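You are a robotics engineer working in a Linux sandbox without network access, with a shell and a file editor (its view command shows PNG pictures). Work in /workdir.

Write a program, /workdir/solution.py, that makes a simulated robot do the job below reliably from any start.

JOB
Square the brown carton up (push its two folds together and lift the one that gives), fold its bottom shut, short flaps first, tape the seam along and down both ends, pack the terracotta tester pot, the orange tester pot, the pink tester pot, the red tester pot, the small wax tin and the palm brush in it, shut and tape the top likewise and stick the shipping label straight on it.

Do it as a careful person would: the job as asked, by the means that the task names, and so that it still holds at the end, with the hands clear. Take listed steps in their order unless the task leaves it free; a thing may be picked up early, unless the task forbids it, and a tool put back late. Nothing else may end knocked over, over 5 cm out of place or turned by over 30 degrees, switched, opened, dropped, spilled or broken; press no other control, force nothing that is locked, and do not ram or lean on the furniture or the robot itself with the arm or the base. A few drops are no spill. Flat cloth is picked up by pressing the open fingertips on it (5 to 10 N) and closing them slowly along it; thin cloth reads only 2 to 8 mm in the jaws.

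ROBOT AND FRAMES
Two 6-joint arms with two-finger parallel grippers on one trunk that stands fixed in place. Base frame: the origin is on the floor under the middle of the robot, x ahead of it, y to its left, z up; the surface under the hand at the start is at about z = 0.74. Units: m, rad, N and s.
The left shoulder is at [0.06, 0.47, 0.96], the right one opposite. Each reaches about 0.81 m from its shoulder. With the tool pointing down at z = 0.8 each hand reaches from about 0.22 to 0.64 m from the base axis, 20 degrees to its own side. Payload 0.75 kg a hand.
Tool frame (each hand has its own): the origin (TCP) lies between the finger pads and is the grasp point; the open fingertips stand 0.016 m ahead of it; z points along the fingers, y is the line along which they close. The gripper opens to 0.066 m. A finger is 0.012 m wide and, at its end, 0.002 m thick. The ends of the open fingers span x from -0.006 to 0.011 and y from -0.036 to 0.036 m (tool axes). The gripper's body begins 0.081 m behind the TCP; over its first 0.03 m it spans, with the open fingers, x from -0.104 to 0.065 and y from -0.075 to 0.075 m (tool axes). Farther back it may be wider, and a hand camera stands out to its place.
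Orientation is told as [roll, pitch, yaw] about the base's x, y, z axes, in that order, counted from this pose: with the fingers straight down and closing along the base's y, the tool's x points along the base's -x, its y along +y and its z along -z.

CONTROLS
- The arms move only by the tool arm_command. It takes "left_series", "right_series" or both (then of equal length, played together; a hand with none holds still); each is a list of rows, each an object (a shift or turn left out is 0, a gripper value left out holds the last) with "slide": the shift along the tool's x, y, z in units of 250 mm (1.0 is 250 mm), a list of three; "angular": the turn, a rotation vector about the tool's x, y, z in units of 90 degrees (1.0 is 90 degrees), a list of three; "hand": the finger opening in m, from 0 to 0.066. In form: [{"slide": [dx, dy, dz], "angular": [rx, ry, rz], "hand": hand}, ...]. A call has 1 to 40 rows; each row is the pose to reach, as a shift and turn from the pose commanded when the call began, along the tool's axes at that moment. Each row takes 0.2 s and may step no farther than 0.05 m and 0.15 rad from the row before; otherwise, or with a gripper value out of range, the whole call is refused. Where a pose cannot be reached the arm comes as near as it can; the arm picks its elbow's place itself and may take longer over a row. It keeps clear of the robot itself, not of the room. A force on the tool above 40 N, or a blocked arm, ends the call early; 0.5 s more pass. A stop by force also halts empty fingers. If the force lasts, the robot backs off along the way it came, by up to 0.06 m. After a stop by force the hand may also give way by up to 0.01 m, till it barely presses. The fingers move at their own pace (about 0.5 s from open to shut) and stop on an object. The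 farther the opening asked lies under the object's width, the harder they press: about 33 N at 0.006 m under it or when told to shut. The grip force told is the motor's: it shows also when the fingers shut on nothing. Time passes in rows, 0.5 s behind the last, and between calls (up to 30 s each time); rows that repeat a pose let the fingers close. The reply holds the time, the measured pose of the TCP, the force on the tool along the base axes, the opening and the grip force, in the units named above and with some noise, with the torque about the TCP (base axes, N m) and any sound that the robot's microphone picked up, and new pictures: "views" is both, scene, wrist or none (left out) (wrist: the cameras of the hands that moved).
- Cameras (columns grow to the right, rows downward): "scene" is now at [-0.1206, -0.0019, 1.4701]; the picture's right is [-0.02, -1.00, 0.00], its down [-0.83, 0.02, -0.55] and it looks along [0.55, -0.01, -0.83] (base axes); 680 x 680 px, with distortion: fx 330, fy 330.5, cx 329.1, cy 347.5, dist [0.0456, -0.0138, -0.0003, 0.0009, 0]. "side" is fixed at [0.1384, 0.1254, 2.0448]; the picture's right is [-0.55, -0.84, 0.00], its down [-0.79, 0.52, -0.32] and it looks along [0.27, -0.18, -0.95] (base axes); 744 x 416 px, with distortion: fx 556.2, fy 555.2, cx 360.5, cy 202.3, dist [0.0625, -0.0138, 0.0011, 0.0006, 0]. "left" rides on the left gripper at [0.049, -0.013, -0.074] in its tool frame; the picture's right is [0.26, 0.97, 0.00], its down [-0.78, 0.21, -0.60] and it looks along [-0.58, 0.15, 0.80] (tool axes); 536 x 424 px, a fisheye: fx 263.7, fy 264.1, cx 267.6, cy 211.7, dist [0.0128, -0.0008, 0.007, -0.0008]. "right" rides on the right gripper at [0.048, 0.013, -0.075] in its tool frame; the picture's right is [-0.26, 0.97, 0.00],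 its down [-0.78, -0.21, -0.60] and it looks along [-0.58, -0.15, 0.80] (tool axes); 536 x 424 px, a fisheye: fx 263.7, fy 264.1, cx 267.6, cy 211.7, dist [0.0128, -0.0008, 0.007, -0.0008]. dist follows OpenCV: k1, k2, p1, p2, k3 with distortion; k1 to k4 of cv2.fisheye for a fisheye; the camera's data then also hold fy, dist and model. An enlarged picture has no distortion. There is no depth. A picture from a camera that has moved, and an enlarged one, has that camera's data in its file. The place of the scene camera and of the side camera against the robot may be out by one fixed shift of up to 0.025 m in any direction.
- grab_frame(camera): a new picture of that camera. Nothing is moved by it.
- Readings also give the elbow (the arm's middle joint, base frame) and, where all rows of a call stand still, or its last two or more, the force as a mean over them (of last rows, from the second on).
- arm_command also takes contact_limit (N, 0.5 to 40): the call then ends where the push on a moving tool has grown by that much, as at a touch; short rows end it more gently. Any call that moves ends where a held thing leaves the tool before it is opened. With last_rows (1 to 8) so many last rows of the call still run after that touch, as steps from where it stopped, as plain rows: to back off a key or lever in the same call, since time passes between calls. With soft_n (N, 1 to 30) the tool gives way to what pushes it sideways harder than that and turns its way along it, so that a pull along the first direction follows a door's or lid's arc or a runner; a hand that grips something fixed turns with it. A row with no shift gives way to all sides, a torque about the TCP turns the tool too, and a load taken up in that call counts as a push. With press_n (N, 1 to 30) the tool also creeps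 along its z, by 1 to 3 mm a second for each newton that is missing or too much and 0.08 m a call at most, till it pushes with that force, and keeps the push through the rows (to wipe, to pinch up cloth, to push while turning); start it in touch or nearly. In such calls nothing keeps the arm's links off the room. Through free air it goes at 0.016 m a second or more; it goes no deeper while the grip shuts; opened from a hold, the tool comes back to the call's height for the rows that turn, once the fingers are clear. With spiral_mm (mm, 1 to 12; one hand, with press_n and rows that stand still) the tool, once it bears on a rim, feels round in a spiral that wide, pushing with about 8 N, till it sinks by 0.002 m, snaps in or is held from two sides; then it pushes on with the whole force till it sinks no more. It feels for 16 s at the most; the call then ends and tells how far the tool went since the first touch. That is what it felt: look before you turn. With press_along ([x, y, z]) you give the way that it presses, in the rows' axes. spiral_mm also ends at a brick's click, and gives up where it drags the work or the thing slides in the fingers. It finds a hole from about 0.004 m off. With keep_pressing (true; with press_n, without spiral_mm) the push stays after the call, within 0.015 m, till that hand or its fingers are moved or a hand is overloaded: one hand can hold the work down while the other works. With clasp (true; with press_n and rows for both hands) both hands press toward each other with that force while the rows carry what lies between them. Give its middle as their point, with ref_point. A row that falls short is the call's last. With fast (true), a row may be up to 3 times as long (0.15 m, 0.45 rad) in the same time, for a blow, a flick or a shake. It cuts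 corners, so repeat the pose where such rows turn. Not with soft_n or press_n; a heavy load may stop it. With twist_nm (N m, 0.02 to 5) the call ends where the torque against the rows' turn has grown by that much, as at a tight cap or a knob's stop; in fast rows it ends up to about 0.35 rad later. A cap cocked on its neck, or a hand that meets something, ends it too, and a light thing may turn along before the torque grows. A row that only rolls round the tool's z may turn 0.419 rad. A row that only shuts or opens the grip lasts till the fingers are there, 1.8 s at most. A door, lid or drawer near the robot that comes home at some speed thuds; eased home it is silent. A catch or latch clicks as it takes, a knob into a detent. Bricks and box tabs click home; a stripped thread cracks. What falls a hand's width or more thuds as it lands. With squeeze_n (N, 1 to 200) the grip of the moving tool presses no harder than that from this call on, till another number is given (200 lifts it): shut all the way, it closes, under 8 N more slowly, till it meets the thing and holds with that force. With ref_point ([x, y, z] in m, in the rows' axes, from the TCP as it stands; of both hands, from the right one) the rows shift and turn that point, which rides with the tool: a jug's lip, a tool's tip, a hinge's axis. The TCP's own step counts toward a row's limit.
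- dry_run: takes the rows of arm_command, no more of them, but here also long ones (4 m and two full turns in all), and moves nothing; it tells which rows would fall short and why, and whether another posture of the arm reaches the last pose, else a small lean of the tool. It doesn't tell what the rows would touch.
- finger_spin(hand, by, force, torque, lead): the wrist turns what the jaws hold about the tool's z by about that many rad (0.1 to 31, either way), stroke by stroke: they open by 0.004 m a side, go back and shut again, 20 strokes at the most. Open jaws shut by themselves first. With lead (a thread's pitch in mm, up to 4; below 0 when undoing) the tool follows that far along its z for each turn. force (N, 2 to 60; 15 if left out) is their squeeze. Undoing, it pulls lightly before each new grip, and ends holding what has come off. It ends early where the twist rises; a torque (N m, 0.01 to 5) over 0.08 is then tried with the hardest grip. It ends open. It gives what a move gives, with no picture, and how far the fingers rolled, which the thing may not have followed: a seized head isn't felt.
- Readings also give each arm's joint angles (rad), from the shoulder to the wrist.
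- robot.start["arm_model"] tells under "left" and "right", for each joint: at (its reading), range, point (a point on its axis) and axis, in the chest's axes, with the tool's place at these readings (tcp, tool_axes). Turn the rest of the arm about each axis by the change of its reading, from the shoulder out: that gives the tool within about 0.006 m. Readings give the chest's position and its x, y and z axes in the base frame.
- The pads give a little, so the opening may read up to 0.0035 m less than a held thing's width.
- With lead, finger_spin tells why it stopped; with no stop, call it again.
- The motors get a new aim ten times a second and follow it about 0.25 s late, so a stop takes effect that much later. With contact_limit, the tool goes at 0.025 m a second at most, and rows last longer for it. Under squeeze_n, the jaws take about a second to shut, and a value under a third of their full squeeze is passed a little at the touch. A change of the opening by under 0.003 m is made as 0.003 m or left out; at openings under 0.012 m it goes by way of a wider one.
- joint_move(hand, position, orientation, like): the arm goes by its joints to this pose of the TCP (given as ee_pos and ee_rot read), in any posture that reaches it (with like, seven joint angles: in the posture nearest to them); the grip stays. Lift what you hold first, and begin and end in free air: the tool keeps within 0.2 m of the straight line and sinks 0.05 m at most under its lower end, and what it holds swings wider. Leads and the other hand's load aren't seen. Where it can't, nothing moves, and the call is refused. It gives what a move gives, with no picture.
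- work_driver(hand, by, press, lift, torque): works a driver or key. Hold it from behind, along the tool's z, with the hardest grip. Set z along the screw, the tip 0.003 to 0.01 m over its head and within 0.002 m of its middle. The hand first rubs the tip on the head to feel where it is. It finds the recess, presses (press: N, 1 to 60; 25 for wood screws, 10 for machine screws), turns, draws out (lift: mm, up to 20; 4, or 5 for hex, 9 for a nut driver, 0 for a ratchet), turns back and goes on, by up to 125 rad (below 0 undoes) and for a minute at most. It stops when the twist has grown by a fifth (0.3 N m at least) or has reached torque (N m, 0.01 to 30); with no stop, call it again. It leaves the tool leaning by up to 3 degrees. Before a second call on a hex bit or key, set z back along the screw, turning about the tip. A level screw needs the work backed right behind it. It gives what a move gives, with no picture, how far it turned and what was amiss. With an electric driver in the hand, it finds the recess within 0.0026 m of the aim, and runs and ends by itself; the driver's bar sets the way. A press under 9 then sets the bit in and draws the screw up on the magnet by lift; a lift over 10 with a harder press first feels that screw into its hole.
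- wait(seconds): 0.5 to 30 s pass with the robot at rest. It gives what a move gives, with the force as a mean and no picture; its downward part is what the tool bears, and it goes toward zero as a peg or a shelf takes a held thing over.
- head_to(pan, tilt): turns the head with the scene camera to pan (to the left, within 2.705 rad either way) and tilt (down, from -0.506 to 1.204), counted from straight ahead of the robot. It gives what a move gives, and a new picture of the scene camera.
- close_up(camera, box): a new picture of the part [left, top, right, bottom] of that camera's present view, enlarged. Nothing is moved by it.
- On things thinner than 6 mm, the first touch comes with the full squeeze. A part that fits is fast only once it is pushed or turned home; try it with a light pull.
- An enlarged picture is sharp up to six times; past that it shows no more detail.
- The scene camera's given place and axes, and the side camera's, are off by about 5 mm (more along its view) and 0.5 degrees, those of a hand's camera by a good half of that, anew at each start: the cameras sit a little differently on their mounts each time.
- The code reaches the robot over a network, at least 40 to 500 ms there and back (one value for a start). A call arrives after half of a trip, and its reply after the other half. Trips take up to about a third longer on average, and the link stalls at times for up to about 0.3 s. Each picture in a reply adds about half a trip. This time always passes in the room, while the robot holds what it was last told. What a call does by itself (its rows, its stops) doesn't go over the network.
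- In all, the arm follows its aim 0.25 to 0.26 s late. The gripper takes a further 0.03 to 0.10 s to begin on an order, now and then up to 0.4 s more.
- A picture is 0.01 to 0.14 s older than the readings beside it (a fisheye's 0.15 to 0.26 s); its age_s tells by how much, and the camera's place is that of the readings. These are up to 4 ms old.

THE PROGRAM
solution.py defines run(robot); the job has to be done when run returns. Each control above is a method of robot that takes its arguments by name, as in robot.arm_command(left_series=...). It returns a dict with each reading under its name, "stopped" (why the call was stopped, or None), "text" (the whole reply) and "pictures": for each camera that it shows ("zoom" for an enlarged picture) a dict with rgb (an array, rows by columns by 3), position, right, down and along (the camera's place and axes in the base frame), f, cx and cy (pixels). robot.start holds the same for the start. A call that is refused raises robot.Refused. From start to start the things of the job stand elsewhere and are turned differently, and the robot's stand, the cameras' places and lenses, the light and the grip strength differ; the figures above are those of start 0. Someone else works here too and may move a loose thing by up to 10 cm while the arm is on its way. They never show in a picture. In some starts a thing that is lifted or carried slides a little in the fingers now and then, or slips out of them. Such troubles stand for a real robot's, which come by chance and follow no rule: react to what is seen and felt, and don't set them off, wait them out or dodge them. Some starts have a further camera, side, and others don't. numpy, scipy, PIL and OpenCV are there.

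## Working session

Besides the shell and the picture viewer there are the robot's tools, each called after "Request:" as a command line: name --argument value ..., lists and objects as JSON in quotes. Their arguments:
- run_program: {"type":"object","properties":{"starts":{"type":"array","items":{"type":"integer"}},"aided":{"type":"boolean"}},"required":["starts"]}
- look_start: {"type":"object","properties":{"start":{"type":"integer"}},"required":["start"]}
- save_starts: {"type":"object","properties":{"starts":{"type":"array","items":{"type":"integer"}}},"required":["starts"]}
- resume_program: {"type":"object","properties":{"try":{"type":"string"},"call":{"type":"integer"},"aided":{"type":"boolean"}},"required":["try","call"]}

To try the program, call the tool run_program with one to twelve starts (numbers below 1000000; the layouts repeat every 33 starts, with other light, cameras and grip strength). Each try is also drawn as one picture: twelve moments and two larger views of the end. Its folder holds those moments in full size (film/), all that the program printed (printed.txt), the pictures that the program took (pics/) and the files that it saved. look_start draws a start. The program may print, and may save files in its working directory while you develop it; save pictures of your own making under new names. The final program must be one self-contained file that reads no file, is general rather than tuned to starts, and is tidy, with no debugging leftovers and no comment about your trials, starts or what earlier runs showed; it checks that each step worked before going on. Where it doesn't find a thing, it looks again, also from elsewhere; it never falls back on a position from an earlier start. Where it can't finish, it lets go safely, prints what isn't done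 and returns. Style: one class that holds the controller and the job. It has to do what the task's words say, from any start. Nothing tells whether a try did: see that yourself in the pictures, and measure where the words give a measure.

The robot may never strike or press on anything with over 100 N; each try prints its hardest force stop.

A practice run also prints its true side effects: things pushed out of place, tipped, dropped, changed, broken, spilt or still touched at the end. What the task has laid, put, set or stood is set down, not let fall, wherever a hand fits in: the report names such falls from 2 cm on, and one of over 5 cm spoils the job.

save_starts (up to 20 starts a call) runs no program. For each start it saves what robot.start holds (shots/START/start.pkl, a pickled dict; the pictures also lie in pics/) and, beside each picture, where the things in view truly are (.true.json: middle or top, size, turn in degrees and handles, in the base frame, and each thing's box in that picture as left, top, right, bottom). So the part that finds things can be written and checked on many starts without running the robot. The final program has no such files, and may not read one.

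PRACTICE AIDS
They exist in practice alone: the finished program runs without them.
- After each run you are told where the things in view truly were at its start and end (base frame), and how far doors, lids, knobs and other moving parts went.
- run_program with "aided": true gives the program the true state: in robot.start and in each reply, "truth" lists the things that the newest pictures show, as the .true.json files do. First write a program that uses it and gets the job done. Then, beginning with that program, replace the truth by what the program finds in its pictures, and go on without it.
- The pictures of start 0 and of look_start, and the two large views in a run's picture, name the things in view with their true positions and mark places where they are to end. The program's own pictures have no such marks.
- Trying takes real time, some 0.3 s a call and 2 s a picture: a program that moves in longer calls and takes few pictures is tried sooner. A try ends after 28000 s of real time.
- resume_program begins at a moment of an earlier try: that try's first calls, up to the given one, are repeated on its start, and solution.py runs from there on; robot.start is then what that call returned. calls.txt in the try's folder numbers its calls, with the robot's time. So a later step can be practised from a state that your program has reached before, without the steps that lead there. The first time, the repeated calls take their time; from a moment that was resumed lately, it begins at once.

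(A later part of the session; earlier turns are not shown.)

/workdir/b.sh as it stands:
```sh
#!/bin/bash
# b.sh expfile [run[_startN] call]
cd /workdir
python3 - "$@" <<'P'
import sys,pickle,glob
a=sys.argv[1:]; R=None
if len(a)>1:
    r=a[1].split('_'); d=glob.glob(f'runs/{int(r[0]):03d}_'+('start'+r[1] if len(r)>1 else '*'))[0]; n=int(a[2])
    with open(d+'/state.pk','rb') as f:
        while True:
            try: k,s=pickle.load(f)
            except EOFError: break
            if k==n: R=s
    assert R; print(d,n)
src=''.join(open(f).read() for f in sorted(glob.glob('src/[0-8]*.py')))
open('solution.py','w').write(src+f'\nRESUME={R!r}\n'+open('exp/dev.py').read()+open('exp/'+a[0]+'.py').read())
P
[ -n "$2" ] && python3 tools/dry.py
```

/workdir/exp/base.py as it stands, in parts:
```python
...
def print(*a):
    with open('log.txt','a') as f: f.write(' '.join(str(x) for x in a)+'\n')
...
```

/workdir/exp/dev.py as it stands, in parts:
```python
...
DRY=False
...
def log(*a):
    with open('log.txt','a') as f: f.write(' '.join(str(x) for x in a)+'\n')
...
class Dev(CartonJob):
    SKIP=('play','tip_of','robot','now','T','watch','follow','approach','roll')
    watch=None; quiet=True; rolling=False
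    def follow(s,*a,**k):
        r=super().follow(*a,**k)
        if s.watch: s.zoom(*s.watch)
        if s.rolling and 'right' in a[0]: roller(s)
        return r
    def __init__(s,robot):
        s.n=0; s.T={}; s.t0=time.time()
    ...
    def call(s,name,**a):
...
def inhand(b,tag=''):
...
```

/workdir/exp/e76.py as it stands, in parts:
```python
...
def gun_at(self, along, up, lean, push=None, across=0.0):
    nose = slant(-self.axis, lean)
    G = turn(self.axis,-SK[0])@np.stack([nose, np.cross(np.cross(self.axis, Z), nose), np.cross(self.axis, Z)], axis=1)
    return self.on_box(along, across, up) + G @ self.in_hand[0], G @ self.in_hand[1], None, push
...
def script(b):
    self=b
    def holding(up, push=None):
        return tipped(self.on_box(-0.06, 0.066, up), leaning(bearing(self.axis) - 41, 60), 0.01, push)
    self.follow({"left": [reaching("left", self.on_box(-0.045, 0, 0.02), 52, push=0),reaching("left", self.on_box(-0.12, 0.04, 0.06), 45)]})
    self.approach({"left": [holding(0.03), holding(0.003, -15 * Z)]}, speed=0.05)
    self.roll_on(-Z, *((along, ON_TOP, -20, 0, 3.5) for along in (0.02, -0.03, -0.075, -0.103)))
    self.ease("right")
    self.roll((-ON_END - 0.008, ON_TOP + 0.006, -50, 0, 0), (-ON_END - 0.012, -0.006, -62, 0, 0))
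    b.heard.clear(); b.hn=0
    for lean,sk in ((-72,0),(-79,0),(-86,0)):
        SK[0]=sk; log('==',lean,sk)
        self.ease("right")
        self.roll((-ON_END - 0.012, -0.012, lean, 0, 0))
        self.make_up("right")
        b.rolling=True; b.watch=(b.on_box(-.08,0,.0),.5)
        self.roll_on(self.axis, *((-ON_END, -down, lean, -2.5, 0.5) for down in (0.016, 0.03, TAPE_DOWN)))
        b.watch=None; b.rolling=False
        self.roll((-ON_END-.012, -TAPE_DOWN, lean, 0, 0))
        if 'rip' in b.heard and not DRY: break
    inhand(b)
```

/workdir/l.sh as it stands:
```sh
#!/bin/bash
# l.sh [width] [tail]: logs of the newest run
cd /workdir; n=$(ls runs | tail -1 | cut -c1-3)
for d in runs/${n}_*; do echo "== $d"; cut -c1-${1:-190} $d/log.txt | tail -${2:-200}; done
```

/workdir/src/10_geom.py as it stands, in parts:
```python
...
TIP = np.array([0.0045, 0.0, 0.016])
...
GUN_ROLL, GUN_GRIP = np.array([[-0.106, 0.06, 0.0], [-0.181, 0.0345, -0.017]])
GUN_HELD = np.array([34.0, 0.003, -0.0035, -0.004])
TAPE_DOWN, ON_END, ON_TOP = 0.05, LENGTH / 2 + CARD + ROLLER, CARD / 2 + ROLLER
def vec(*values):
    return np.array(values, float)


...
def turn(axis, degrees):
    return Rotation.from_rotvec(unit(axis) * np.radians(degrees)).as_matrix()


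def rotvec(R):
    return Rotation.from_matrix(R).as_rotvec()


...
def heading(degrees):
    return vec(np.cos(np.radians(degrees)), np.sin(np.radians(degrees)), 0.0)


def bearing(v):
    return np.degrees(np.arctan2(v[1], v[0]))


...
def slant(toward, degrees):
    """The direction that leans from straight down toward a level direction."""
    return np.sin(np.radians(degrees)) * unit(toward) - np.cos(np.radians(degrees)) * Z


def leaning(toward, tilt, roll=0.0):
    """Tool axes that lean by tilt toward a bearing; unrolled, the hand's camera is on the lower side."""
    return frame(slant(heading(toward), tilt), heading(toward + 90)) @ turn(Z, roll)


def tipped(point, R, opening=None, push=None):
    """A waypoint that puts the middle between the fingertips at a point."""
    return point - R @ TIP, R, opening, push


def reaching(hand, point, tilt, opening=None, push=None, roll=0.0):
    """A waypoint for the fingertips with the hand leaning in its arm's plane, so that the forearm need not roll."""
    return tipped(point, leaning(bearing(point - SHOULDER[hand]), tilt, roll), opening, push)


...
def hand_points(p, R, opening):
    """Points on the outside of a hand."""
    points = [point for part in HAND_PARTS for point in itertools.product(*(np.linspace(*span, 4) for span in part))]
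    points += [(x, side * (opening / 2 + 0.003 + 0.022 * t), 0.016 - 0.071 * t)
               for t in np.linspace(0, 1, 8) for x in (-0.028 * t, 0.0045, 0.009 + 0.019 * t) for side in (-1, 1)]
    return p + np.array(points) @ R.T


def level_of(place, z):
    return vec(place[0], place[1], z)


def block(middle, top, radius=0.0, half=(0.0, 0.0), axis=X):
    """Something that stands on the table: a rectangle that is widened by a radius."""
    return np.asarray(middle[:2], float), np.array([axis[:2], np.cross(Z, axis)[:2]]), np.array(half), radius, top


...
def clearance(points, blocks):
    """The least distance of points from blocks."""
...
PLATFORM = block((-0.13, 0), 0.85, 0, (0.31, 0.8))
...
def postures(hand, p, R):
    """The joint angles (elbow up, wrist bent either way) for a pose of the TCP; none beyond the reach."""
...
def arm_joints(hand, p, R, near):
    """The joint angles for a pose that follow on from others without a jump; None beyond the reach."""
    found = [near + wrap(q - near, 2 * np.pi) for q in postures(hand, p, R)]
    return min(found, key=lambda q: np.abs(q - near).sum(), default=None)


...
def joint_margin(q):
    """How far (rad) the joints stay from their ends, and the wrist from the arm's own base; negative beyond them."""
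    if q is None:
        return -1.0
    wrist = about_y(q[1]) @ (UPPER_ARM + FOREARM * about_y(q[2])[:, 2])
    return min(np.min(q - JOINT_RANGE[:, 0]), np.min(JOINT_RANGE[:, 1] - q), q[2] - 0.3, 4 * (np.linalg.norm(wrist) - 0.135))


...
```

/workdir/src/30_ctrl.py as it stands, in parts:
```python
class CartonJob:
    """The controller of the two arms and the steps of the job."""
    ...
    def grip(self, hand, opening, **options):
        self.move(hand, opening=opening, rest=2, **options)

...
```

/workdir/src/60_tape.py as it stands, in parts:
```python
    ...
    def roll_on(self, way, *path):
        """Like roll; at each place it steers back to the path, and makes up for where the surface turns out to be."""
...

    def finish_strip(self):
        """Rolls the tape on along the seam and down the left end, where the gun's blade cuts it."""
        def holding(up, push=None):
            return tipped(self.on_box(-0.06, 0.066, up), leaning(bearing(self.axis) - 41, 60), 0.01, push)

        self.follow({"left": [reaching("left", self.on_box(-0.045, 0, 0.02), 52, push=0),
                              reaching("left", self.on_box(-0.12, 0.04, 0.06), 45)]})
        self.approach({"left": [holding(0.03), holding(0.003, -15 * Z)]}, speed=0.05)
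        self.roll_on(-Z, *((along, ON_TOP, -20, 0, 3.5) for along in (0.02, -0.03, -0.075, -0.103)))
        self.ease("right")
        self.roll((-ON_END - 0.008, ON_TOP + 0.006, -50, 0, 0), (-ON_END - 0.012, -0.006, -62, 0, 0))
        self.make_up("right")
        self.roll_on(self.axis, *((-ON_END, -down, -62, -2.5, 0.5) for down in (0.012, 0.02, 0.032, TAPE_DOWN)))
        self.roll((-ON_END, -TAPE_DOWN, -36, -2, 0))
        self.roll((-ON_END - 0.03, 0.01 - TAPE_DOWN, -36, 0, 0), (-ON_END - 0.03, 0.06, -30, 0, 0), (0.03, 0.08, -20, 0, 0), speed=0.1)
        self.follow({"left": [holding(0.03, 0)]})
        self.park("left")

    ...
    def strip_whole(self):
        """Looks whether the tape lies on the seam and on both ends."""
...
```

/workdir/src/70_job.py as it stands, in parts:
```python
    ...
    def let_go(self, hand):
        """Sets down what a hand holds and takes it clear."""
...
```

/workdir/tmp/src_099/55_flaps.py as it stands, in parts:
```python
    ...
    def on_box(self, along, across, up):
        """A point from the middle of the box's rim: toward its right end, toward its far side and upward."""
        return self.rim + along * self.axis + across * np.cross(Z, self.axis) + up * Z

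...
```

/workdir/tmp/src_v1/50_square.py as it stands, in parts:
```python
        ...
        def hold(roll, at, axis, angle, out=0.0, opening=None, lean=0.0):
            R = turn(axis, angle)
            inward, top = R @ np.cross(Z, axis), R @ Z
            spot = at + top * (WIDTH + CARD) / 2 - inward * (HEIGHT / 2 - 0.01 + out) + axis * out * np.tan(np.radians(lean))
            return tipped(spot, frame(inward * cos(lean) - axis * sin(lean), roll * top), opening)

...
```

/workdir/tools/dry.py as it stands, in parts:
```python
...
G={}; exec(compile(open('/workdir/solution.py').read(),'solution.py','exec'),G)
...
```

View /workdir/tmp/m.png

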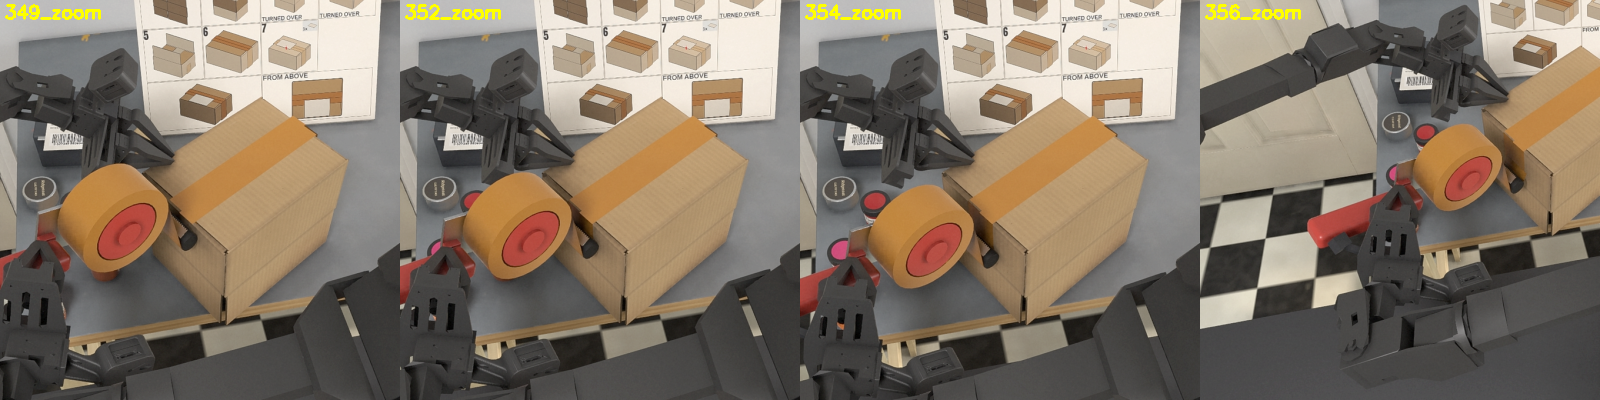

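```bash
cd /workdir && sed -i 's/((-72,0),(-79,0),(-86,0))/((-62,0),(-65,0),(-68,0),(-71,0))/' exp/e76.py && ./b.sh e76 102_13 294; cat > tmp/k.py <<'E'
import glob,numpy as np
exec(''.join(open(f).read() for f in sorted(glob.glob('src/[0-8]*.py'))))
np.set_printoptions(precision=3,suppress=True,linewidth=170)
def at(rim,axis,hold,along,up,lean,skew=0):
    nose=slant(-axis,lean); z=np.cross(axis,Z); G=turn(axis,-skew)@np.stack([nose,np.cross(z,nose),z],1)
    return rim+along*axis+up*Z+G@hold[0],G@hold[1]
R=leaning(0,39); hold=(GUN_GRIP+GUN_HELD[1:]-R@TIP,R)
PL=block((-0.14, 0), 0.83, 0, (0.31, 0.8))
for x,y,yaw in ((.395,-.19,-59),(.415,-.19,-59),(.425,-.2,-59),(.395,-.19,-66),(.41,-.2,-64)):
  rim=vec(x,y,.843); axis=heading(yaw); print(x,y,yaw)
  for lean in (-62,-72,-78):
    s=''
    for w in ((-.137,-.012),(-.12,-.044)):
        p,Rr=at(rim,axis,hold,*w,lean); qs=postures('right',p,Rr); P=hand_points(p,Rr,.022)
        c=[clearance(k[None],[PL]) for k in P]; k=np.argmin(c)
        s+=f"  q {qs[0][[1,2,5]] if qs else None} pl %.3f {P[k]} {(P[k]-p)@Rr}"%c[k]
    print('  ',lean,s)
E
python3 tmp/k.py
```

```text
runs/102_start13 294
DRY t=51 ok
0.395 -0.19 -59
   -62   q [ 0.845  1.103 -2.368] pl 0.065 [0.154 0.074 0.895] [-0.022 -0.075 -0.081]  q [ 0.847  1.218 -2.261] pl 0.033 [0.162 0.059 0.863] [-0.022 -0.075 -0.081]
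   -72   q [ 1.017  0.932 -2.497] pl 0.027 [0.15  0.081 0.857] [-0.022 -0.075 -0.081]  q [ 1.018  1.047 -2.387] pl -0.005 [0.158 0.066 0.825] [-0.022 -0.075 -0.081]
   -78   q [ 1.124  0.823 -2.583] pl 0.003 [0.149 0.082 0.833] [-0.022 -0.075 -0.081]  q [ 1.124  0.94  -2.47 ] pl -0.026 [0.141 0.069 0.804] [-0.022 -0.075 -0.098]
0.415 -0.19 -59
   -62   q [ 0.847  1.099 -2.379] pl 0.065 [0.174 0.074 0.895] [-0.022 -0.075 -0.081]  q [ 0.849  1.212 -2.273] pl 0.035 [0.182 0.059 0.863] [-0.022 -0.075 -0.081]
   -72   q [ 1.017  0.932 -2.504] pl 0.027 [0.17  0.081 0.857] [-0.022 -0.075 -0.081]  q [ 1.019  1.045 -2.395] pl -0.002 [0.162 0.068 0.828] [-0.022 -0.075 -0.098]
   -78   q [ 1.123  0.825 -2.587] pl 0.003 [0.169 0.082 0.833] [-0.022 -0.075 -0.081]  q [ 1.125  0.939 -2.475] pl -0.017 [0.153 0.07  0.805] [-0.022 -0.075 -0.106]
0.425 -0.2 -59
   -62   q [ 0.811  1.168 -2.352] pl 0.066 [0.184 0.064 0.895] [-0.022 -0.075 -0.081]  q [ 0.819  1.273 -2.248] pl 0.038 [0.184 0.05  0.865] [-0.022 -0.075 -0.089]
   -72   q [ 0.975  1.017 -2.466] pl 0.028 [0.18  0.071 0.857] [-0.022 -0.075 -0.081]  q [ 0.984  1.119 -2.361] pl -0.000 [0.164 0.059 0.83 ] [-0.022 -0.075 -0.106]
   -78   q [ 1.075  0.923 -2.54 ] pl 0.005 [0.171 0.073 0.834] [-0.022 -0.075 -0.089]  q [ 1.086  1.022 -2.435] pl -0.007 [0.163 0.06  0.805] [-0.022 -0.075 -0.106]
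0.395 -0.19 -66
   -62   q [ 1.034  0.732 -2.522] pl 0.067 [0.188 0.101 0.895] [-0.022 -0.075 -0.081]  q [ 1.     0.91  -2.389] pl 0.039 [0.179 0.089 0.868] [-0.022 -0.075 -0.098]
   -72   q [ 1.367  0.225 -2.836] pl 0.029 [0.176 0.11  0.858] [-0.022 -0.075 -0.089]  q [ 1.221  0.629 -2.583] pl -0.000 [0.167 0.099 0.83 ] [-0.022 -0.075 -0.106]
   -78   q None pl 0.006 [0.168 0.114 0.836] [-0.022 -0.075 -0.098]  q [ 1.419  0.328 -2.773] pl -0.003 [0.167 0.1   0.805] [-0.022 -0.075 -0.106]
0.41 -0.2 -64
   -62   q [ 0.927  0.943 -2.437] pl 0.068 [0.192 0.084 0.895] [-0.022 -0.075 -0.081]  q [ 0.916  1.078 -2.323] pl 0.040 [0.184 0.071 0.868] [-0.022 -0.075 -0.098]
   -72   q [ 1.121  0.722 -2.597] pl 0.030 [0.173 0.094 0.86 ] [-0.022 -0.075 -0.098]  q [ 1.102  0.874 -2.47 ] pl 0.002 [0.172 0.081 0.83 ] [-0.022 -0.075 -0.106]
   -78   q [ 1.255  0.555 -2.716] pl 0.006 [0.172 0.096 0.836] [-0.022 -0.075 -0.098]  q [ 1.222  0.734 -2.573] pl 0.002 [0.172 0.082 0.805] [-0.022 -0.075 -0.106]
```

Request:
resume_program --try "102_start13" --call 294 --aided true

```text
start 13: the program ran to its end; ended at 588 s after 19 calls; force stops 0; side effects: kit carton back bottom is still touched; kit gun is still touched; picture: runs/115_start13/film.png
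truly, at the start (base frame, m): terracotta tester pot middle [0.391, 0.027, 0.766], turned 76.0 degrees; brown carton inside top [0.411, -0.214, 0.823], turned -103.0 degrees; orange tester pot middle [0.321, 0.031, 0.766], turned -10.0 degrees; pink tester pot middle [0.407, 0.108, 0.766], turned -172.0 degrees; red tester pot middle [0.545, -0.05, 0.766], turned -48.0 degrees; small wax tin middle [0.547, 0.117, 0.754], turned -179.0 degrees; palm brush middle [0.421, -0.045, 0.771], turned 142.0 degrees; shipping label middle [0.636, 0.055, 0.815], turned -97.0 degrees; brown carton left wall middle [0.461, -0.194, 0.748], turned to 2.0 degrees (shut 90.0, open 0.0); brown carton back wall middle [0.419, -0.38, 0.751], turned to 178.0 degrees (shut 90.0, open 0.0); brown carton front bottom flap middle [0.365, -0.204, 0.742], turned to 0.0 degrees (shut 90.0, open 0.0); brown carton left bottom flap middle [0.375, -0.175, 0.748], turned to 0.0 degrees (shut 90.0, open 0.0); brown carton back bottom flap middle [0.33, -0.36, 0.751], turned to 0.0 degrees (shut 90.0, open 0.0); brown carton left top flap middle [0.546, -0.214, 0.748], turned to 0.0 degrees (shut 90.0, open 0.0); brown carton front top flap middle [0.543, -0.244, 0.742], turned to 0.0 degrees (shut 90.0, open 0.0); brown carton back top flap middle [0.508, -0.4, 0.751], turned to 0.0 degrees (shut 90.0, open 0.0)
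truly, at the end (base frame, m): brown carton middle [0.326, -0.223, 0.871], turned -59.0 degrees; terracotta tester pot middle [0.391, 0.027, 0.766], turned 76.0 degrees; brown carton inside top [0.396, -0.18, 0.916], turned -59.0 degrees; orange tester pot middle [0.326, 0.109, 0.766], turned -16.0 degrees; pink tester pot middle [0.407, 0.108, 0.766], turned -172.0 degrees; red tester pot middle [0.49, 0.059, 0.766], turned -104.0 degrees; small wax tin middle [0.547, 0.117, 0.754], turned -179.0 degrees; palm brush middle [0.611, -0.062, 0.771], turned -175.0 degrees; shipping label middle [0.636, 0.055, 0.815], turned -97.0 degrees; red tape gun middle [0.273, 0.015, 0.98], turned -60.0 degrees; brown carton left bottom flap middle [0.359, -0.121, 0.918], turned to 90.0 degrees (shut 90.0, open 0.0); brown carton back bottom flap middle [0.433, -0.162, 0.922], turned to 90.3 degrees (shut 90.0, open 0.0); brown carton back wall middle [0.468, -0.141, 0.871], turned to 91.5 degrees (shut 90.0, open 0.0); brown carton left wall middle [0.339, -0.086, 0.871], turned to 88.4 degrees (shut 90.0, open 0.0); brown carton front bottom flap middle [0.361, -0.201, 0.922], turned to 90.2 degrees (shut 90.0, open 0.0); brown carton right bottom flap middle [0.435, -0.242, 0.918], turned to 90.0 degrees (shut 90.0, open 0.0)
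truly, parts that move: brown carton left wall turns from 90 (shut) to 0 (open) degrees: 2 at the start, 2 to 88.5 on the way, 88.4 at the end; brown carton back wall turns from 90 (shut) to 0 (open) degrees: 178 at the start, 91.5 to 178 on the way, 91.5 at the end; brown carton front bottom flap turns from 90 (shut) to 0 (open) degrees: 0 at the start, 0 to 90.3 on the way, 90.2 at the end; brown carton left bottom flap turns from 90 (shut) to 0 (open) degrees: 0 at the start, 0 to 90 on the way, 90 at the end; brown carton back bottom flap turns from 90 (shut) to 0 (open) degrees: 0 at the start, 0 to 90.3 on the way, 90.3 at the end; brown carton left top flap turns from 90 (shut) to 0 (open) degrees: 0 at the start, 0 to 0 on the way, 0 at the end; brown carton front top flap turns from 90 (shut) to 0 (open) degrees: 0 at the start, 0 to 0 on the way, 0 at the end; brown carton back top flap turns from 90 (shut) to 0 (open) degrees: 0 at the start, 0 to 0 on the way, 0 at the end
```

```bash
cd /workdir && ./l.sh 170 40; sed -n '/finish_strip/,/let_go/p' runs/102_start13/log.txt | head -20 | cut -c1-150
```

```text
== runs/115_start13
== -62 0
  #307 [-118   -1  -15] true [-127    0  -19] ax [-2  1] lean -60 rot [ 0 -1 -3] F [-17   8  -5] box 0 o22.2 rip
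  #309 [-115    0  -28] true [-126   -1  -35] ax [-2  1] lean -59 rot [ 0 -2 -4] F [-4  0  0] box 0 o22.2
  #311 [-113   -1  -50] true [-127   -1  -60] ax [-1  1] lean -58 rot [ 0 -1 -5] F [-4  1 -1] box 0 o22.5
   t=588 tip [-179   33  -16] tilt 38.5 twist -4.6 roll -1.0 o22.5
end #313 t=588 real=41
#294 t=559 real=497 > finish_strip
   #309 heard ['snap']
#313 t=602 real=546 > let_go right
#383 t=751 real=700 > finish_strip
   #398 heard ['snap']
#402 t=794 real=751 > let_go right
```

```bash
cd /workdir && python3 - <<'E'
s=open('exp/e76.py').read()
s=s.replace("((-62,0),(-65,0),(-68,0),(-71,0))","((-65,0),(-67,0),(-69,0),(-71,0))")
s=s.replace("""        self.roll_on(self.axis, *((-ON_END, -down, lean, -2.5, 0.5) for down in (0.016, 0.03, TAPE_DOWN)))
""","""        self.roll_on(self.axis, (-ON_END, -.016, lean, -2.5, 0.5)); b.heard.clear(); b.hn=0
        self.roll_on(self.axis, *((-ON_END, -down, lean, -2.5, 0.5) for down in (0.03, TAPE_DOWN)))
""")
open('exp/e76.py','w').write(s)
E
./b.sh e76 102_13 294
```

```text
runs/102_start13 294
DRY t=51 ok
```

Request:
resume_program --try "102_start13" --call 294 --aided true

```text
start 13: the program ran to its end; ended at 595 s after 28 calls; force stops 0; side effects: kit carton back bottom is still touched; kit gun is still touched; picture: runs/116_start13/film.png
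truly, at the start (base frame, m): terracotta tester pot middle [0.391, 0.027, 0.766], turned 76.0 degrees; brown carton inside top [0.411, -0.214, 0.823], turned -103.0 degrees; orange tester pot middle [0.321, 0.031, 0.766], turned -10.0 degrees; pink tester pot middle [0.407, 0.108, 0.766], turned -172.0 degrees; red tester pot middle [0.545, -0.05, 0.766], turned -48.0 degrees; small wax tin middle [0.547, 0.117, 0.754], turned -179.0 degrees; palm brush middle [0.421, -0.045, 0.771], turned 142.0 degrees; shipping label middle [0.636, 0.055, 0.815], turned -97.0 degrees; brown carton left wall middle [0.461, -0.194, 0.748], turned to 2.0 degrees (shut 90.0, open 0.0); brown carton back wall middle [0.419, -0.38, 0.751], turned to 178.0 degrees (shut 90.0, open 0.0); brown carton front bottom flap middle [0.365, -0.204, 0.742], turned to 0.0 degrees (shut 90.0, open 0.0); brown carton left bottom flap middle [0.375, -0.175, 0.748], turned to 0.0 degrees (shut 90.0, open 0.0); brown carton back bottom flap middle [0.33, -0.36, 0.751], turned to 0.0 degrees (shut 90.0, open 0.0); brown carton left top flap middle [0.546, -0.214, 0.748], turned to 0.0 degrees (shut 90.0, open 0.0); brown carton front top flap middle [0.543, -0.244, 0.742], turned to 0.0 degrees (shut 90.0, open 0.0); brown carton back top flap middle [0.508, -0.4, 0.751], turned to 0.0 degrees (shut 90.0, open 0.0)
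truly, at the end (base frame, m): brown carton middle [0.326, -0.222, 0.872], turned -59.0 degrees; terracotta tester pot middle [0.391, 0.027, 0.766], turned 76.0 degrees; brown carton inside top [0.396, -0.18, 0.916], turned -59.0 degrees; orange tester pot middle [0.326, 0.109, 0.766], turned -16.0 degrees; pink tester pot middle [0.407, 0.108, 0.766], turned -172.0 degrees; red tester pot middle [0.49, 0.059, 0.766], turned -104.0 degrees; small wax tin middle [0.547, 0.117, 0.754], turned -179.0 degrees; palm brush middle [0.611, -0.062, 0.771], turned -175.0 degrees; shipping label middle [0.636, 0.055, 0.815], turned -97.0 degrees; red tape gun middle [0.265, 0.024, 0.972], turned -60.0 degrees; brown carton left bottom flap middle [0.359, -0.121, 0.918], turned to 90.0 degrees (shut 90.0, open 0.0); brown carton back bottom flap middle [0.433, -0.162, 0.922], turned to 90.3 degrees (shut 90.0, open 0.0); brown carton back wall middle [0.468, -0.141, 0.871], turned to 91.5 degrees (shut 90.0, open 0.0); brown carton left wall middle [0.339, -0.086, 0.871], turned to 88.5 degrees (shut 90.0, open 0.0); brown carton front bottom flap middle [0.361, -0.201, 0.922], turned to 90.2 degrees (shut 90.0, open 0.0); brown carton right bottom flap middle [0.435, -0.242, 0.918], turned to 90.0 degrees (shut 90.0, open 0.0)
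truly, parts that move: brown carton left wall turns from 90 (shut) to 0 (open) degrees: 2 at the start, 2 to 88.5 on the way, 88.5 at the end; brown carton back wall turns from 90 (shut) to 0 (open) degrees: 178 at the start, 91.5 to 178 on the way, 91.5 at the end; brown carton front bottom flap turns from 90 (shut) to 0 (open) degrees: 0 at the start, 0 to 90.3 on the way, 90.2 at the end; brown carton left bottom flap turns from 90 (shut) to 0 (open) degrees: 0 at the start, 0 to 90 on the way, 90 at the end; brown carton back bottom flap turns from 90 (shut) to 0 (open) degrees: 0 at the start, 0 to 90.3 on the way, 90.3 at the end; brown carton left top flap turns from 90 (shut) to 0 (open) degrees: 0 at the start, 0 to 0 on the way, 0 at the end; brown carton front top flap turns from 90 (shut) to 0 (open) degrees: 0 at the start, 0 to 0 on the way, 0 at the end; brown carton back top flap turns from 90 (shut) to 0 (open) degrees: 0 at the start, 0 to 0 on the way, 0 at the end
```

```bash
cd /workdir && ./l.sh 170 40;  python3 tools/m.py last -k zoom -c 5 -s 320
```

```text
== runs/116_start13
== -65 0
  #307 [-118    0  -15] true [-125    0  -19] ax [-2  1] lean -63 rot [ 0 -1 -2] F [-17   9  -5] box 0 o22.0
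  #309 [-115    0  -27] true [-125   -1  -34] ax [-2  1] lean -62 rot [ 0 -2 -3] F [-4  1  0] box 0 o22.2
  #311 [-114    0  -49] true [-126   -1  -60] ax [-2  1] lean -61 rot [ 0 -2 -5] F [-5  1 -1] box 0 o22.5
== -67 0
  #316 [-114    2  -23] true [-126    1  -34] ax [-2  1] lean -63 rot [ 0 -1 -5] F [-15   9  -5] box 0 o22.5
  #318 [-113   -1  -33] true [-125   -1  -45] ax [-2  1] lean -63 rot [ 0 -2 -5] F [-1 -1 -2] box 0 o22.5 rip
  #320 [-113   -1  -49] true [-126   -1  -61] ax [-2  1] lean -63 rot [ 0 -2 -5] F [-2 -1  0] box 0 o22.5
   t=595 tip [-179   32  -17] tilt 38.6 twist -5.1 roll 0.0 o22.5
end #322 t=595 real=51
runs/116_start13 7
```

View /workdir/tmp/m.png

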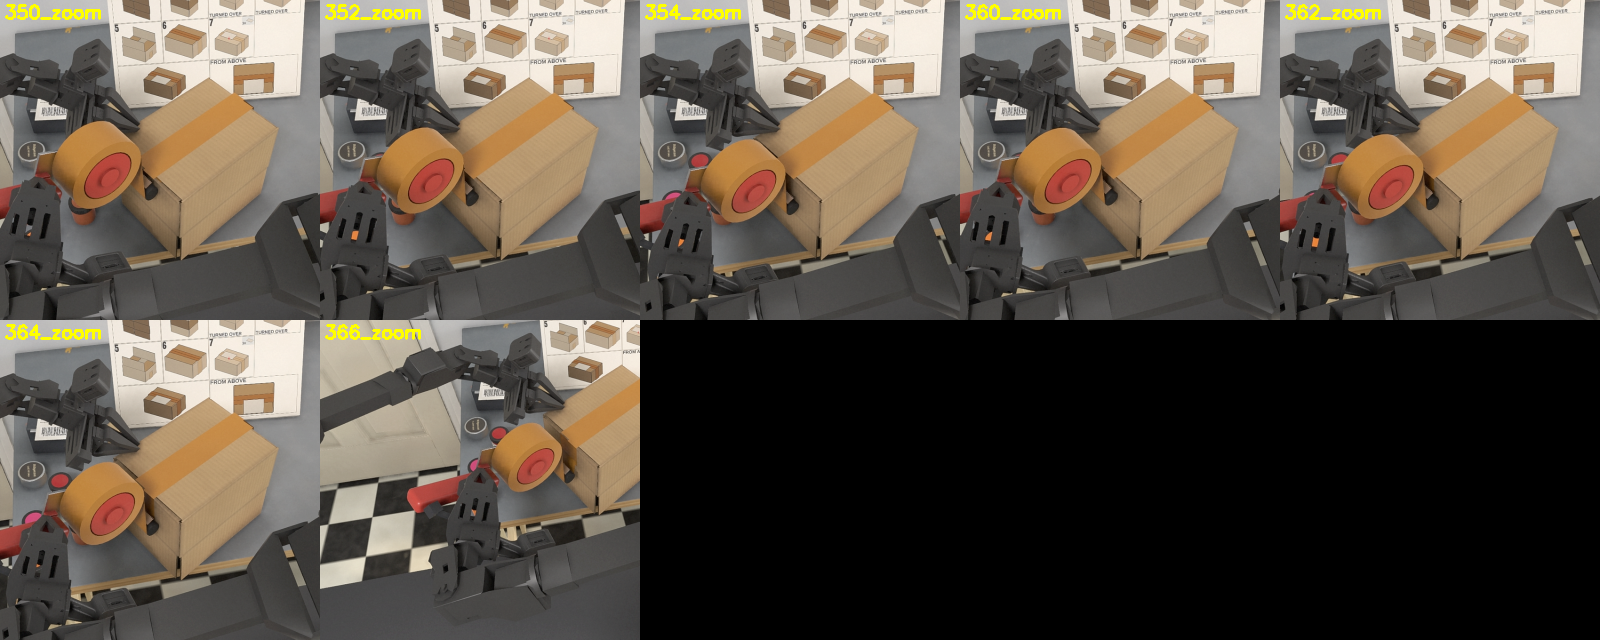

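```bash
cd /workdir && cat > exp/e77.py <<'E'
def script(b):
    if DRY: return
    p,R=b.sent['right']
    def row(w): return {"slide": (R.T @ (w[0] - p) / 0.25).tolist(), "angular": (rotvec(R.T @ w[1]) / (np.pi / 2)).tolist()}
    first=[row(b.gun_at(-.1,.02,-20)),row(b.gun_at(-.137,0,-62))]
    b.rim=level_of(b.rim,.843)
    for lean in (-66,-70,-74,-78):
        ws=[b.gun_at(-.12,-d,lean) for d in (.01,.02,.03,.04,.05,.06)]
        r=b.call('dry_run',right_series=first+[row(w) for w in ws])
        log(lean,[round(clearance(hand_points(*w[:2],.022),[block((-0.14, 0), 0.83, 0, (0.31, 0.8))]),3) for w in ws],r['text'][:600])
E
./b.sh e77 102_13 294
```

```text
runs/102_start13 294
DRY t=0 ok
```

Request:
resume_program --try "102_start13" --call 294 --aided true

```text
start 13: the program ran to its end; ended at 560 s after 4 calls; force stops 0; side effects: kit carton back bottom is still touched; kit carton front bottom is still touched; kit gun is still touched; picture: runs/117_start13/film.png
truly, at the start (base frame, m): terracotta tester pot middle [0.391, 0.027, 0.766], turned 76.0 degrees; brown carton inside top [0.411, -0.214, 0.823], turned -103.0 degrees; orange tester pot middle [0.321, 0.031, 0.766], turned -10.0 degrees; pink tester pot middle [0.407, 0.108, 0.766], turned -172.0 degrees; red tester pot middle [0.545, -0.05, 0.766], turned -48.0 degrees; small wax tin middle [0.547, 0.117, 0.754], turned -179.0 degrees; palm brush middle [0.421, -0.045, 0.771], turned 142.0 degrees; shipping label middle [0.636, 0.055, 0.815], turned -97.0 degrees; brown carton left wall middle [0.461, -0.194, 0.748], turned to 2.0 degrees (shut 90.0, open 0.0); brown carton back wall middle [0.419, -0.38, 0.751], turned to 178.0 degrees (shut 90.0, open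 0.0); brown carton front bottom flap middle [0.365, -0.204, 0.742], turned to 0.0 degrees (shut 90.0, open 0.0); brown carton left bottom flap middle [0.375, -0.175, 0.748], turned to 0.0 degrees (shut 90.0, open 0.0); brown carton back bottom flap middle [0.33, -0.36, 0.751], turned to 0.0 degrees (shut 90.0, open 0.0); brown carton left top flap middle [0.546, -0.214, 0.748], turned to 0.0 degrees (shut 90.0, open 0.0); brown carton front top flap middle [0.543, -0.244, 0.742], turned to 0.0 degrees (shut 90.0, open 0.0); brown carton back top flap middle [0.508, -0.4, 0.751], turned to 0.0 degrees (shut 90.0, open 0.0)
truly, at the end (base frame, m): brown carton middle [0.324, -0.223, 0.871], turned -59.0 degrees; terracotta tester pot middle [0.391, 0.027, 0.766], turned 76.0 degrees; brown carton inside top [0.394, -0.18, 0.916], turned -59.0 degrees; orange tester pot middle [0.326, 0.109, 0.766], turned -16.0 degrees; pink tester pot middle [0.407, 0.108, 0.766], turned -172.0 degrees; red tester pot middle [0.49, 0.059, 0.766], turned -104.0 degrees; small wax tin middle [0.547, 0.117, 0.754], turned -179.0 degrees; palm brush middle [0.611, -0.062, 0.771], turned -175.0 degrees; shipping label middle [0.636, 0.055, 0.815], turned -97.0 degrees; brown carton left bottom flap middle [0.358, -0.122, 0.918], turned to 90.0 degrees (shut 90.0, open 0.0); brown carton front bottom flap middle [0.359, -0.201, 0.922], turned to 90.3 degrees (shut 90.0, open 0.0); brown carton back bottom flap middle [0.432, -0.162, 0.922], turned to 90.3 degrees (shut 90.0, open 0.0); red tape gun middle [0.432, -0.24, 1.086], turned -67.0 degrees; brown carton left wall middle [0.338, -0.086, 0.871], turned to 88.4 degrees (shut 90.0, open 0.0); brown carton back wall middle [0.466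, -0.141, 0.871], turned to 91.6 degrees (shut 90.0, open 0.0); brown carton right bottom flap middle [0.433, -0.242, 0.918], turned to 90.0 degrees (shut 90.0, open 0.0)
truly, parts that move: brown carton left wall turns from 90 (shut) to 0 (open) degrees: 2 at the start, 2 to 88.4 on the way, 88.4 at the end; brown carton back wall turns from 90 (shut) to 0 (open) degrees: 178 at the start, 91.6 to 178 on the way, 91.6 at the end; brown carton front bottom flap turns from 90 (shut) to 0 (open) degrees: 0 at the start, 0 to 90.3 on the way, 90.3 at the end; brown carton left bottom flap turns from 90 (shut) to 0 (open) degrees: 0 at the start, 0 to 90 on the way, 90 at the end; brown carton back bottom flap turns from 90 (shut) to 0 (open) degrees: 0 at the start, 0 to 90.3 on the way, 90.3 at the end; brown carton left top flap turns from 90 (shut) to 0 (open) degrees: 0 at the start, 0 to 0 on the way, 0 at the end; brown carton front top flap turns from 90 (shut) to 0 (open) degrees: 0 at the start, 0 to 0 on the way, 0 at the end; brown carton back top flap turns from 90 (shut) to 0 (open) degrees: 0 at the start, 0 to 0 on the way, 0 at the end
```

```bash
cd /workdir && ./l.sh 700 40 | sed 's/np.float64//g'
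```

```text
== runs/117_start13
-66 [(0.056), (0.046), (0.036), (0.026), (0.016), (0.006)] right hand would fall short: row 2, 3, 4, 5, 6, 7, 8 (row 2: the arm would meet the other arm; short by 0.099 m and 0.401 rad; no clear posture reaches the last pose from here; it does with the tool turned by [0.052, 0.244, 0.087] rad about the base axes)
-70 [(0.04), (0.03), (0.02), (0.01), (-0.0), (-0.01)] right hand would fall short: row 2, 3, 4, 5, 6, 7, 8 (row 2: the arm would meet the other arm; short by 0.099 m and 0.401 rad; no clear posture reaches the last pose from here; it does with the tool turned by [0.052, 0.244, 0.07] rad about the base axes)
-74 [(0.024), (0.014), (0.004), (-0.006), (-0.016), (-0.024)] right hand would fall short: row 2, 3, 4, 5, 6, 7, 8 (row 2: the arm would meet the other arm; short by 0.099 m and 0.401 rad; no clear posture reaches the last pose from here; it does with the tool turned by [0.087, 0.506, 0.105] rad about the base axes)
-78 [(0.008), (-0.002), (-0.012), (-0.022), (-0.03), (-0.039)] right hand would fall short: row 2, 3, 4, 5, 6, 7, 8 (row 2: the arm would meet the other arm; short by 0.099 m and 0.401 rad; no clear posture reaches the last pose from here; it does with the tool turned by [0.087, 0.506, 0.087] rad about the base axes)
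end #298 t=559 real=1
```

```bash
cd /workdir && sed -i 's/    if DRY: return/    b.let_go("left")\n    if DRY: return/' exp/e77.py && ./b.sh e77 102_13 294
```

```text
runs/102_start13 294
DRY t=9 ok
```

Request:
resume_program --try "102_start13" --call 294 --aided true

```text
start 13: the program ran to its end; ended at 570 s after 8 calls; force stops 0; side effects: kit gun is still touched; picture: runs/118_start13/film.png
truly, at the start (base frame, m): terracotta tester pot middle [0.391, 0.027, 0.766], turned 76.0 degrees; brown carton inside top [0.411, -0.214, 0.823], turned -103.0 degrees; orange tester pot middle [0.321, 0.031, 0.766], turned -10.0 degrees; pink tester pot middle [0.407, 0.108, 0.766], turned -172.0 degrees; red tester pot middle [0.545, -0.05, 0.766], turned -48.0 degrees; small wax tin middle [0.547, 0.117, 0.754], turned -179.0 degrees; palm brush middle [0.421, -0.045, 0.771], turned 142.0 degrees; shipping label middle [0.636, 0.055, 0.815], turned -97.0 degrees; brown carton left wall middle [0.461, -0.194, 0.748], turned to 2.0 degrees (shut 90.0, open 0.0); brown carton back wall middle [0.419, -0.38, 0.751], turned to 178.0 degrees (shut 90.0, open 0.0); brown carton front bottom flap middle [0.365, -0.204, 0.742], turned to 0.0 degrees (shut 90.0, open 0.0); brown carton left bottom flap middle [0.375, -0.175, 0.748], turned to 0.0 degrees (shut 90.0, open 0.0); brown carton back bottom flap middle [0.33, -0.36, 0.751], turned to 0.0 degrees (shut 90.0, open 0.0); brown carton left top flap middle [0.546, -0.214, 0.748], turned to 0.0 degrees (shut 90.0, open 0.0); brown carton front top flap middle [0.543, -0.244, 0.742], turned to 0.0 degrees (shut 90.0, open 0.0); brown carton back top flap middle [0.508, -0.4, 0.751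], turned to 0.0 degrees (shut 90.0, open 0.0)
truly, at the end (base frame, m): brown carton middle [0.324, -0.223, 0.871], turned -59.0 degrees; terracotta tester pot middle [0.391, 0.027, 0.766], turned 76.0 degrees; brown carton inside top [0.394, -0.18, 0.916], turned -59.0 degrees; orange tester pot middle [0.326, 0.109, 0.766], turned -16.0 degrees; pink tester pot middle [0.407, 0.108, 0.766], turned -172.0 degrees; red tester pot middle [0.49, 0.059, 0.766], turned -104.0 degrees; small wax tin middle [0.547, 0.117, 0.754], turned -179.0 degrees; palm brush middle [0.611, -0.062, 0.771], turned -175.0 degrees; shipping label middle [0.636, 0.055, 0.815], turned -97.0 degrees; red tape gun middle [0.432, -0.239, 1.086], turned -67.0 degrees; brown carton back bottom flap middle [0.432, -0.162, 0.922], turned to 90.3 degrees (shut 90.0, open 0.0); brown carton right bottom flap middle [0.433, -0.242, 0.918], turned to 90.0 degrees (shut 90.0, open 0.0); brown carton front bottom flap middle [0.359, -0.201, 0.922], turned to 90.3 degrees (shut 90.0, open 0.0); brown carton left bottom flap middle [0.358, -0.122, 0.918], turned to 90.0 degrees (shut 90.0, open 0.0); brown carton right wall middle [0.453, -0.278, 0.871], turned to 88.4 degrees (shut 90.0, open 0.0); brown carton back wall middle [0.466, -0.141, 0.871], turned to 91.6 degrees (shut 90.0, open 0.0)
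truly, parts that move: brown carton left wall turns from 90 (shut) to 0 (open) degrees: 2 at the start, 2 to 88.4 on the way, 88.4 at the end; brown carton back wall turns from 90 (shut) to 0 (open) degrees: 178 at the start, 91.6 to 178 on the way, 91.6 at the end; brown carton front bottom flap turns from 90 (shut) to 0 (open) degrees: 0 at the start, 0 to 90.3 on the way, 90.3 at the end; brown carton left bottom flap turns from 90 (shut) to 0 (open) degrees: 0 at the start, 0 to 90 on the way, 90 at the end; brown carton back bottom flap turns from 90 (shut) to 0 (open) degrees: 0 at the start, 0 to 90.3 on the way, 90.3 at the end; brown carton left top flap turns from 90 (shut) to 0 (open) degrees: 0 at the start, 0 to 0 on the way, 0 at the end; brown carton front top flap turns from 90 (shut) to 0 (open) degrees: 0 at the start, 0 to 0 on the way, 0 at the end; brown carton back top flap turns from 90 (shut) to 0 (open) degrees: 0 at the start, 0 to 0 on the way, 0 at the end
```

```bash
cd /workdir && ./l.sh 330 40 | sed 's/np.float64//g'
```

```text
== runs/118_start13
#294 t=559 real=0 > let_go left
-66 [(0.056), (0.046), (0.036), (0.026), (0.016), (0.006)] every row is in reach
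-70 [(0.04), (0.03), (0.02), (0.01), (-0.0), (-0.01)] right hand would fall short: row 7, 8 (row 7: the arm would meet the robot's body; short by 0.006 m and 0.0 rad; no clear posture reaches the last pose from here; it does with the tool turned by [0.052, 0.244, 0.07] 
-74 [(0.024), (0.014), (0.004), (-0.006), (-0.016), (-0.024)] right hand would fall short: row 6, 7, 8 (row 6: the arm would meet the robot's body; short by 0.012 m and 0.0 rad; no clear posture reaches the last pose from here; it does with the tool turned by [0.087, 0.
-78 [(0.008), (-0.002), (-0.012), (-0.022), (-0.03), (-0.039)] right hand would fall short: row 4, 5, 6, 7, 8 (row 4: the arm would meet the robot's body; short by 0.01 m and 0.0 rad; no clear posture reaches the last pose from here; it does with the tool turned by [0.0
end #302 t=569 real=13
```

```bash
cd /workdir && cat > tmp/e.py <<'E'
from tools.ed import *
f='src/60_tape.py'
sub(f,'''            return tipped(self.on_box(-0.06, 0.066, up), leaning(bearing(self.axis) - 41, 60), 0.01, push)
''','''            return tipped(self.on_box(-0.06, 0.066, up), leaning(bearing(self.axis) - 41, 60), 0.01, push)

        def steepest(down):
            """The lean that spares the grip best, as far as the platform under the hand allows."""
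            return np.interp(self.rim[2] - down, (0.797, 0.825), (-69, -76))
''','''(-ON_END - 0.012, -0.006, -62, 0, 0))''','''(-ON_END - 0.012, -0.006, -66, 0, 0), (-ON_END - 0.012, -0.012, -74, 0, 0))''',
'''(-ON_END, -down, -62, -2.5, 0.5) for down in (0.012, 0.02, 0.032, TAPE_DOWN)''','''(-ON_END, -down, steepest(down), -2.5, 0.5) for down in (0.015, 0.022, 0.033, TAPE_DOWN - 0.003)''')
E
PYTHONPATH=. python3 tmp/e.py; cat > exp/e78.py <<'E'
def script(b):
    r=b.roll_on
    def roll_on(way,*path):
        if way[2]==0: b.rolling=True; b.watch=(b.on_box(-.08,0,.0),.5); b.heard.clear(); b.hn=0
        r(way,*path); b.watch=None; b.rolling=False
    b.roll_on=roll_on
    b.finish_strip(); del b.roll_on
    inhand(b); b.let_go('right'); log('whole',b.strip_whole())
E
./b.sh e78 102_1 227; grep -n "finish_strip" runs/089_start0/log.txt runs/102_start7/log.txt
```

```text
runs/102_start1 227
runs/089_start0/log.txt:59:#354 t=768 real=597 > finish_strip
runs/089_start0/log.txt:118:#769 t=1654 real=1547 > finish_strip
runs/102_start7/log.txt:42:#234 t=518 real=467 > finish_strip
runs/102_start7/log.txt:135:#668 t=1256 real=1158 > finish_stripTraceback (most recent call last):
  File "/workdir/tools/dry.py", line 48, in <module>
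    m=Mock(); G['run'](m)
              ~~~~~~~~^^^
  File "solution.py", line 1958, in run
    b.dump(); log(f"end #{b.n} t={b.now['time_s']:.0f} real={time.time()-b.t0:.0f}")
    ~~~~~~^^
  File "solution.py", line 1871, in dump
    with open('state.pk','ab') as f: pickle.dump((s.n,pickle.dumps(strip(d))),f)
                                                      ~~~~~~~~~~~~^^^^^^^^^^
AttributeError: Can't get local object 'script.<locals>.roll_on'
```

```bash
cd /workdir && sed -i "s/SKIP=('play',/SKIP=('roll_on','play',/" exp/dev.py && ./b.sh e78 102_1 227
```

```text
runs/102_start1 227
DRY t=17 ! finish_strip: the right hand can't reach [0.234 0.091 0.998]
line 1955, in run line 2012, in script line 1576, in finish_strip line 1530, in roll line 1856, in follow line 810, in follow line 1888, in play line 787, in play line 769, in led_rows RuntimeError: the right hand can't reach [0.234 0.091 0.998]
end #235 t=17 real=0
```

```bash
cd /workdir && cat > tmp/e.py <<'E'
from tools.ed import *
f='src/60_tape.py'
cut(f,'''        def steepest(down):''','''        self.follow({"left": [reaching("left", self.on_box(-0.045''','')
sub(f,'''(-ON_END - 0.012, -0.006, -66, 0, 0), (-ON_END - 0.012, -0.012, -74, 0, 0))''','''(-ON_END - 0.012, -0.006, -62, 0, 0), self.on_left_end(0.012, 0.012, 0, 0))''',
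'''(-ON_END, -down, steepest(down), -2.5, 0.5) for down''','''self.on_left_end(0, down, -2.5, 0.5) for down''',
'''    def finish_strip(self):''','''    def on_left_end(self, out, down, *push):
        """A place for the roller, with the gun as square to the wall as the arm allows: that spares the grip."""
        def free(lean):
            p, R = self.gun_at(-ON_END - out, -down, lean)[:2]
            reach = joint_margin(arm_joints("right", p - self.errors["right"].base, R, self.q["right"]))
            return reach > 0.08 and clearance(hand_points(p, R, 0.022), [PLATFORM]) > -0.013

        return -ON_END - out, -down, next(filter(free, range(-76, -62)), -62), *push

    def finish_strip(self):''')
E
PYTHONPATH=. python3 tmp/e.py; cat >> exp/dev.py <<'E'
def _ole(s,*a):
    r=CartonJob.on_left_end(s,*a); s.leans=getattr(s,'leans',[])[-4:]+[r[2]]
    if a[1]>.04: log('  leans',s.leans)
    return r
Dev.on_left_end=_ole
E
./b.sh e78 102_7 668; ./b.sh e78 102_1 227; grep leans log.txt tmp/log.txt 2>/dev/null | tail -2; sed -n 1,60p tools/dry.py | grep -n "log.txt\|chdir"
```

```text
runs/102_start7 668
DRY t=93 ok
runs/102_start1 227
DRY t=97 ok
3:os.makedirs('/workdir/tmp/dry',exist_ok=True); os.chdir('/workdir/tmp/dry')
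49:L=open('log.txt').read() if os.path.exists('log.txt') else ''
```

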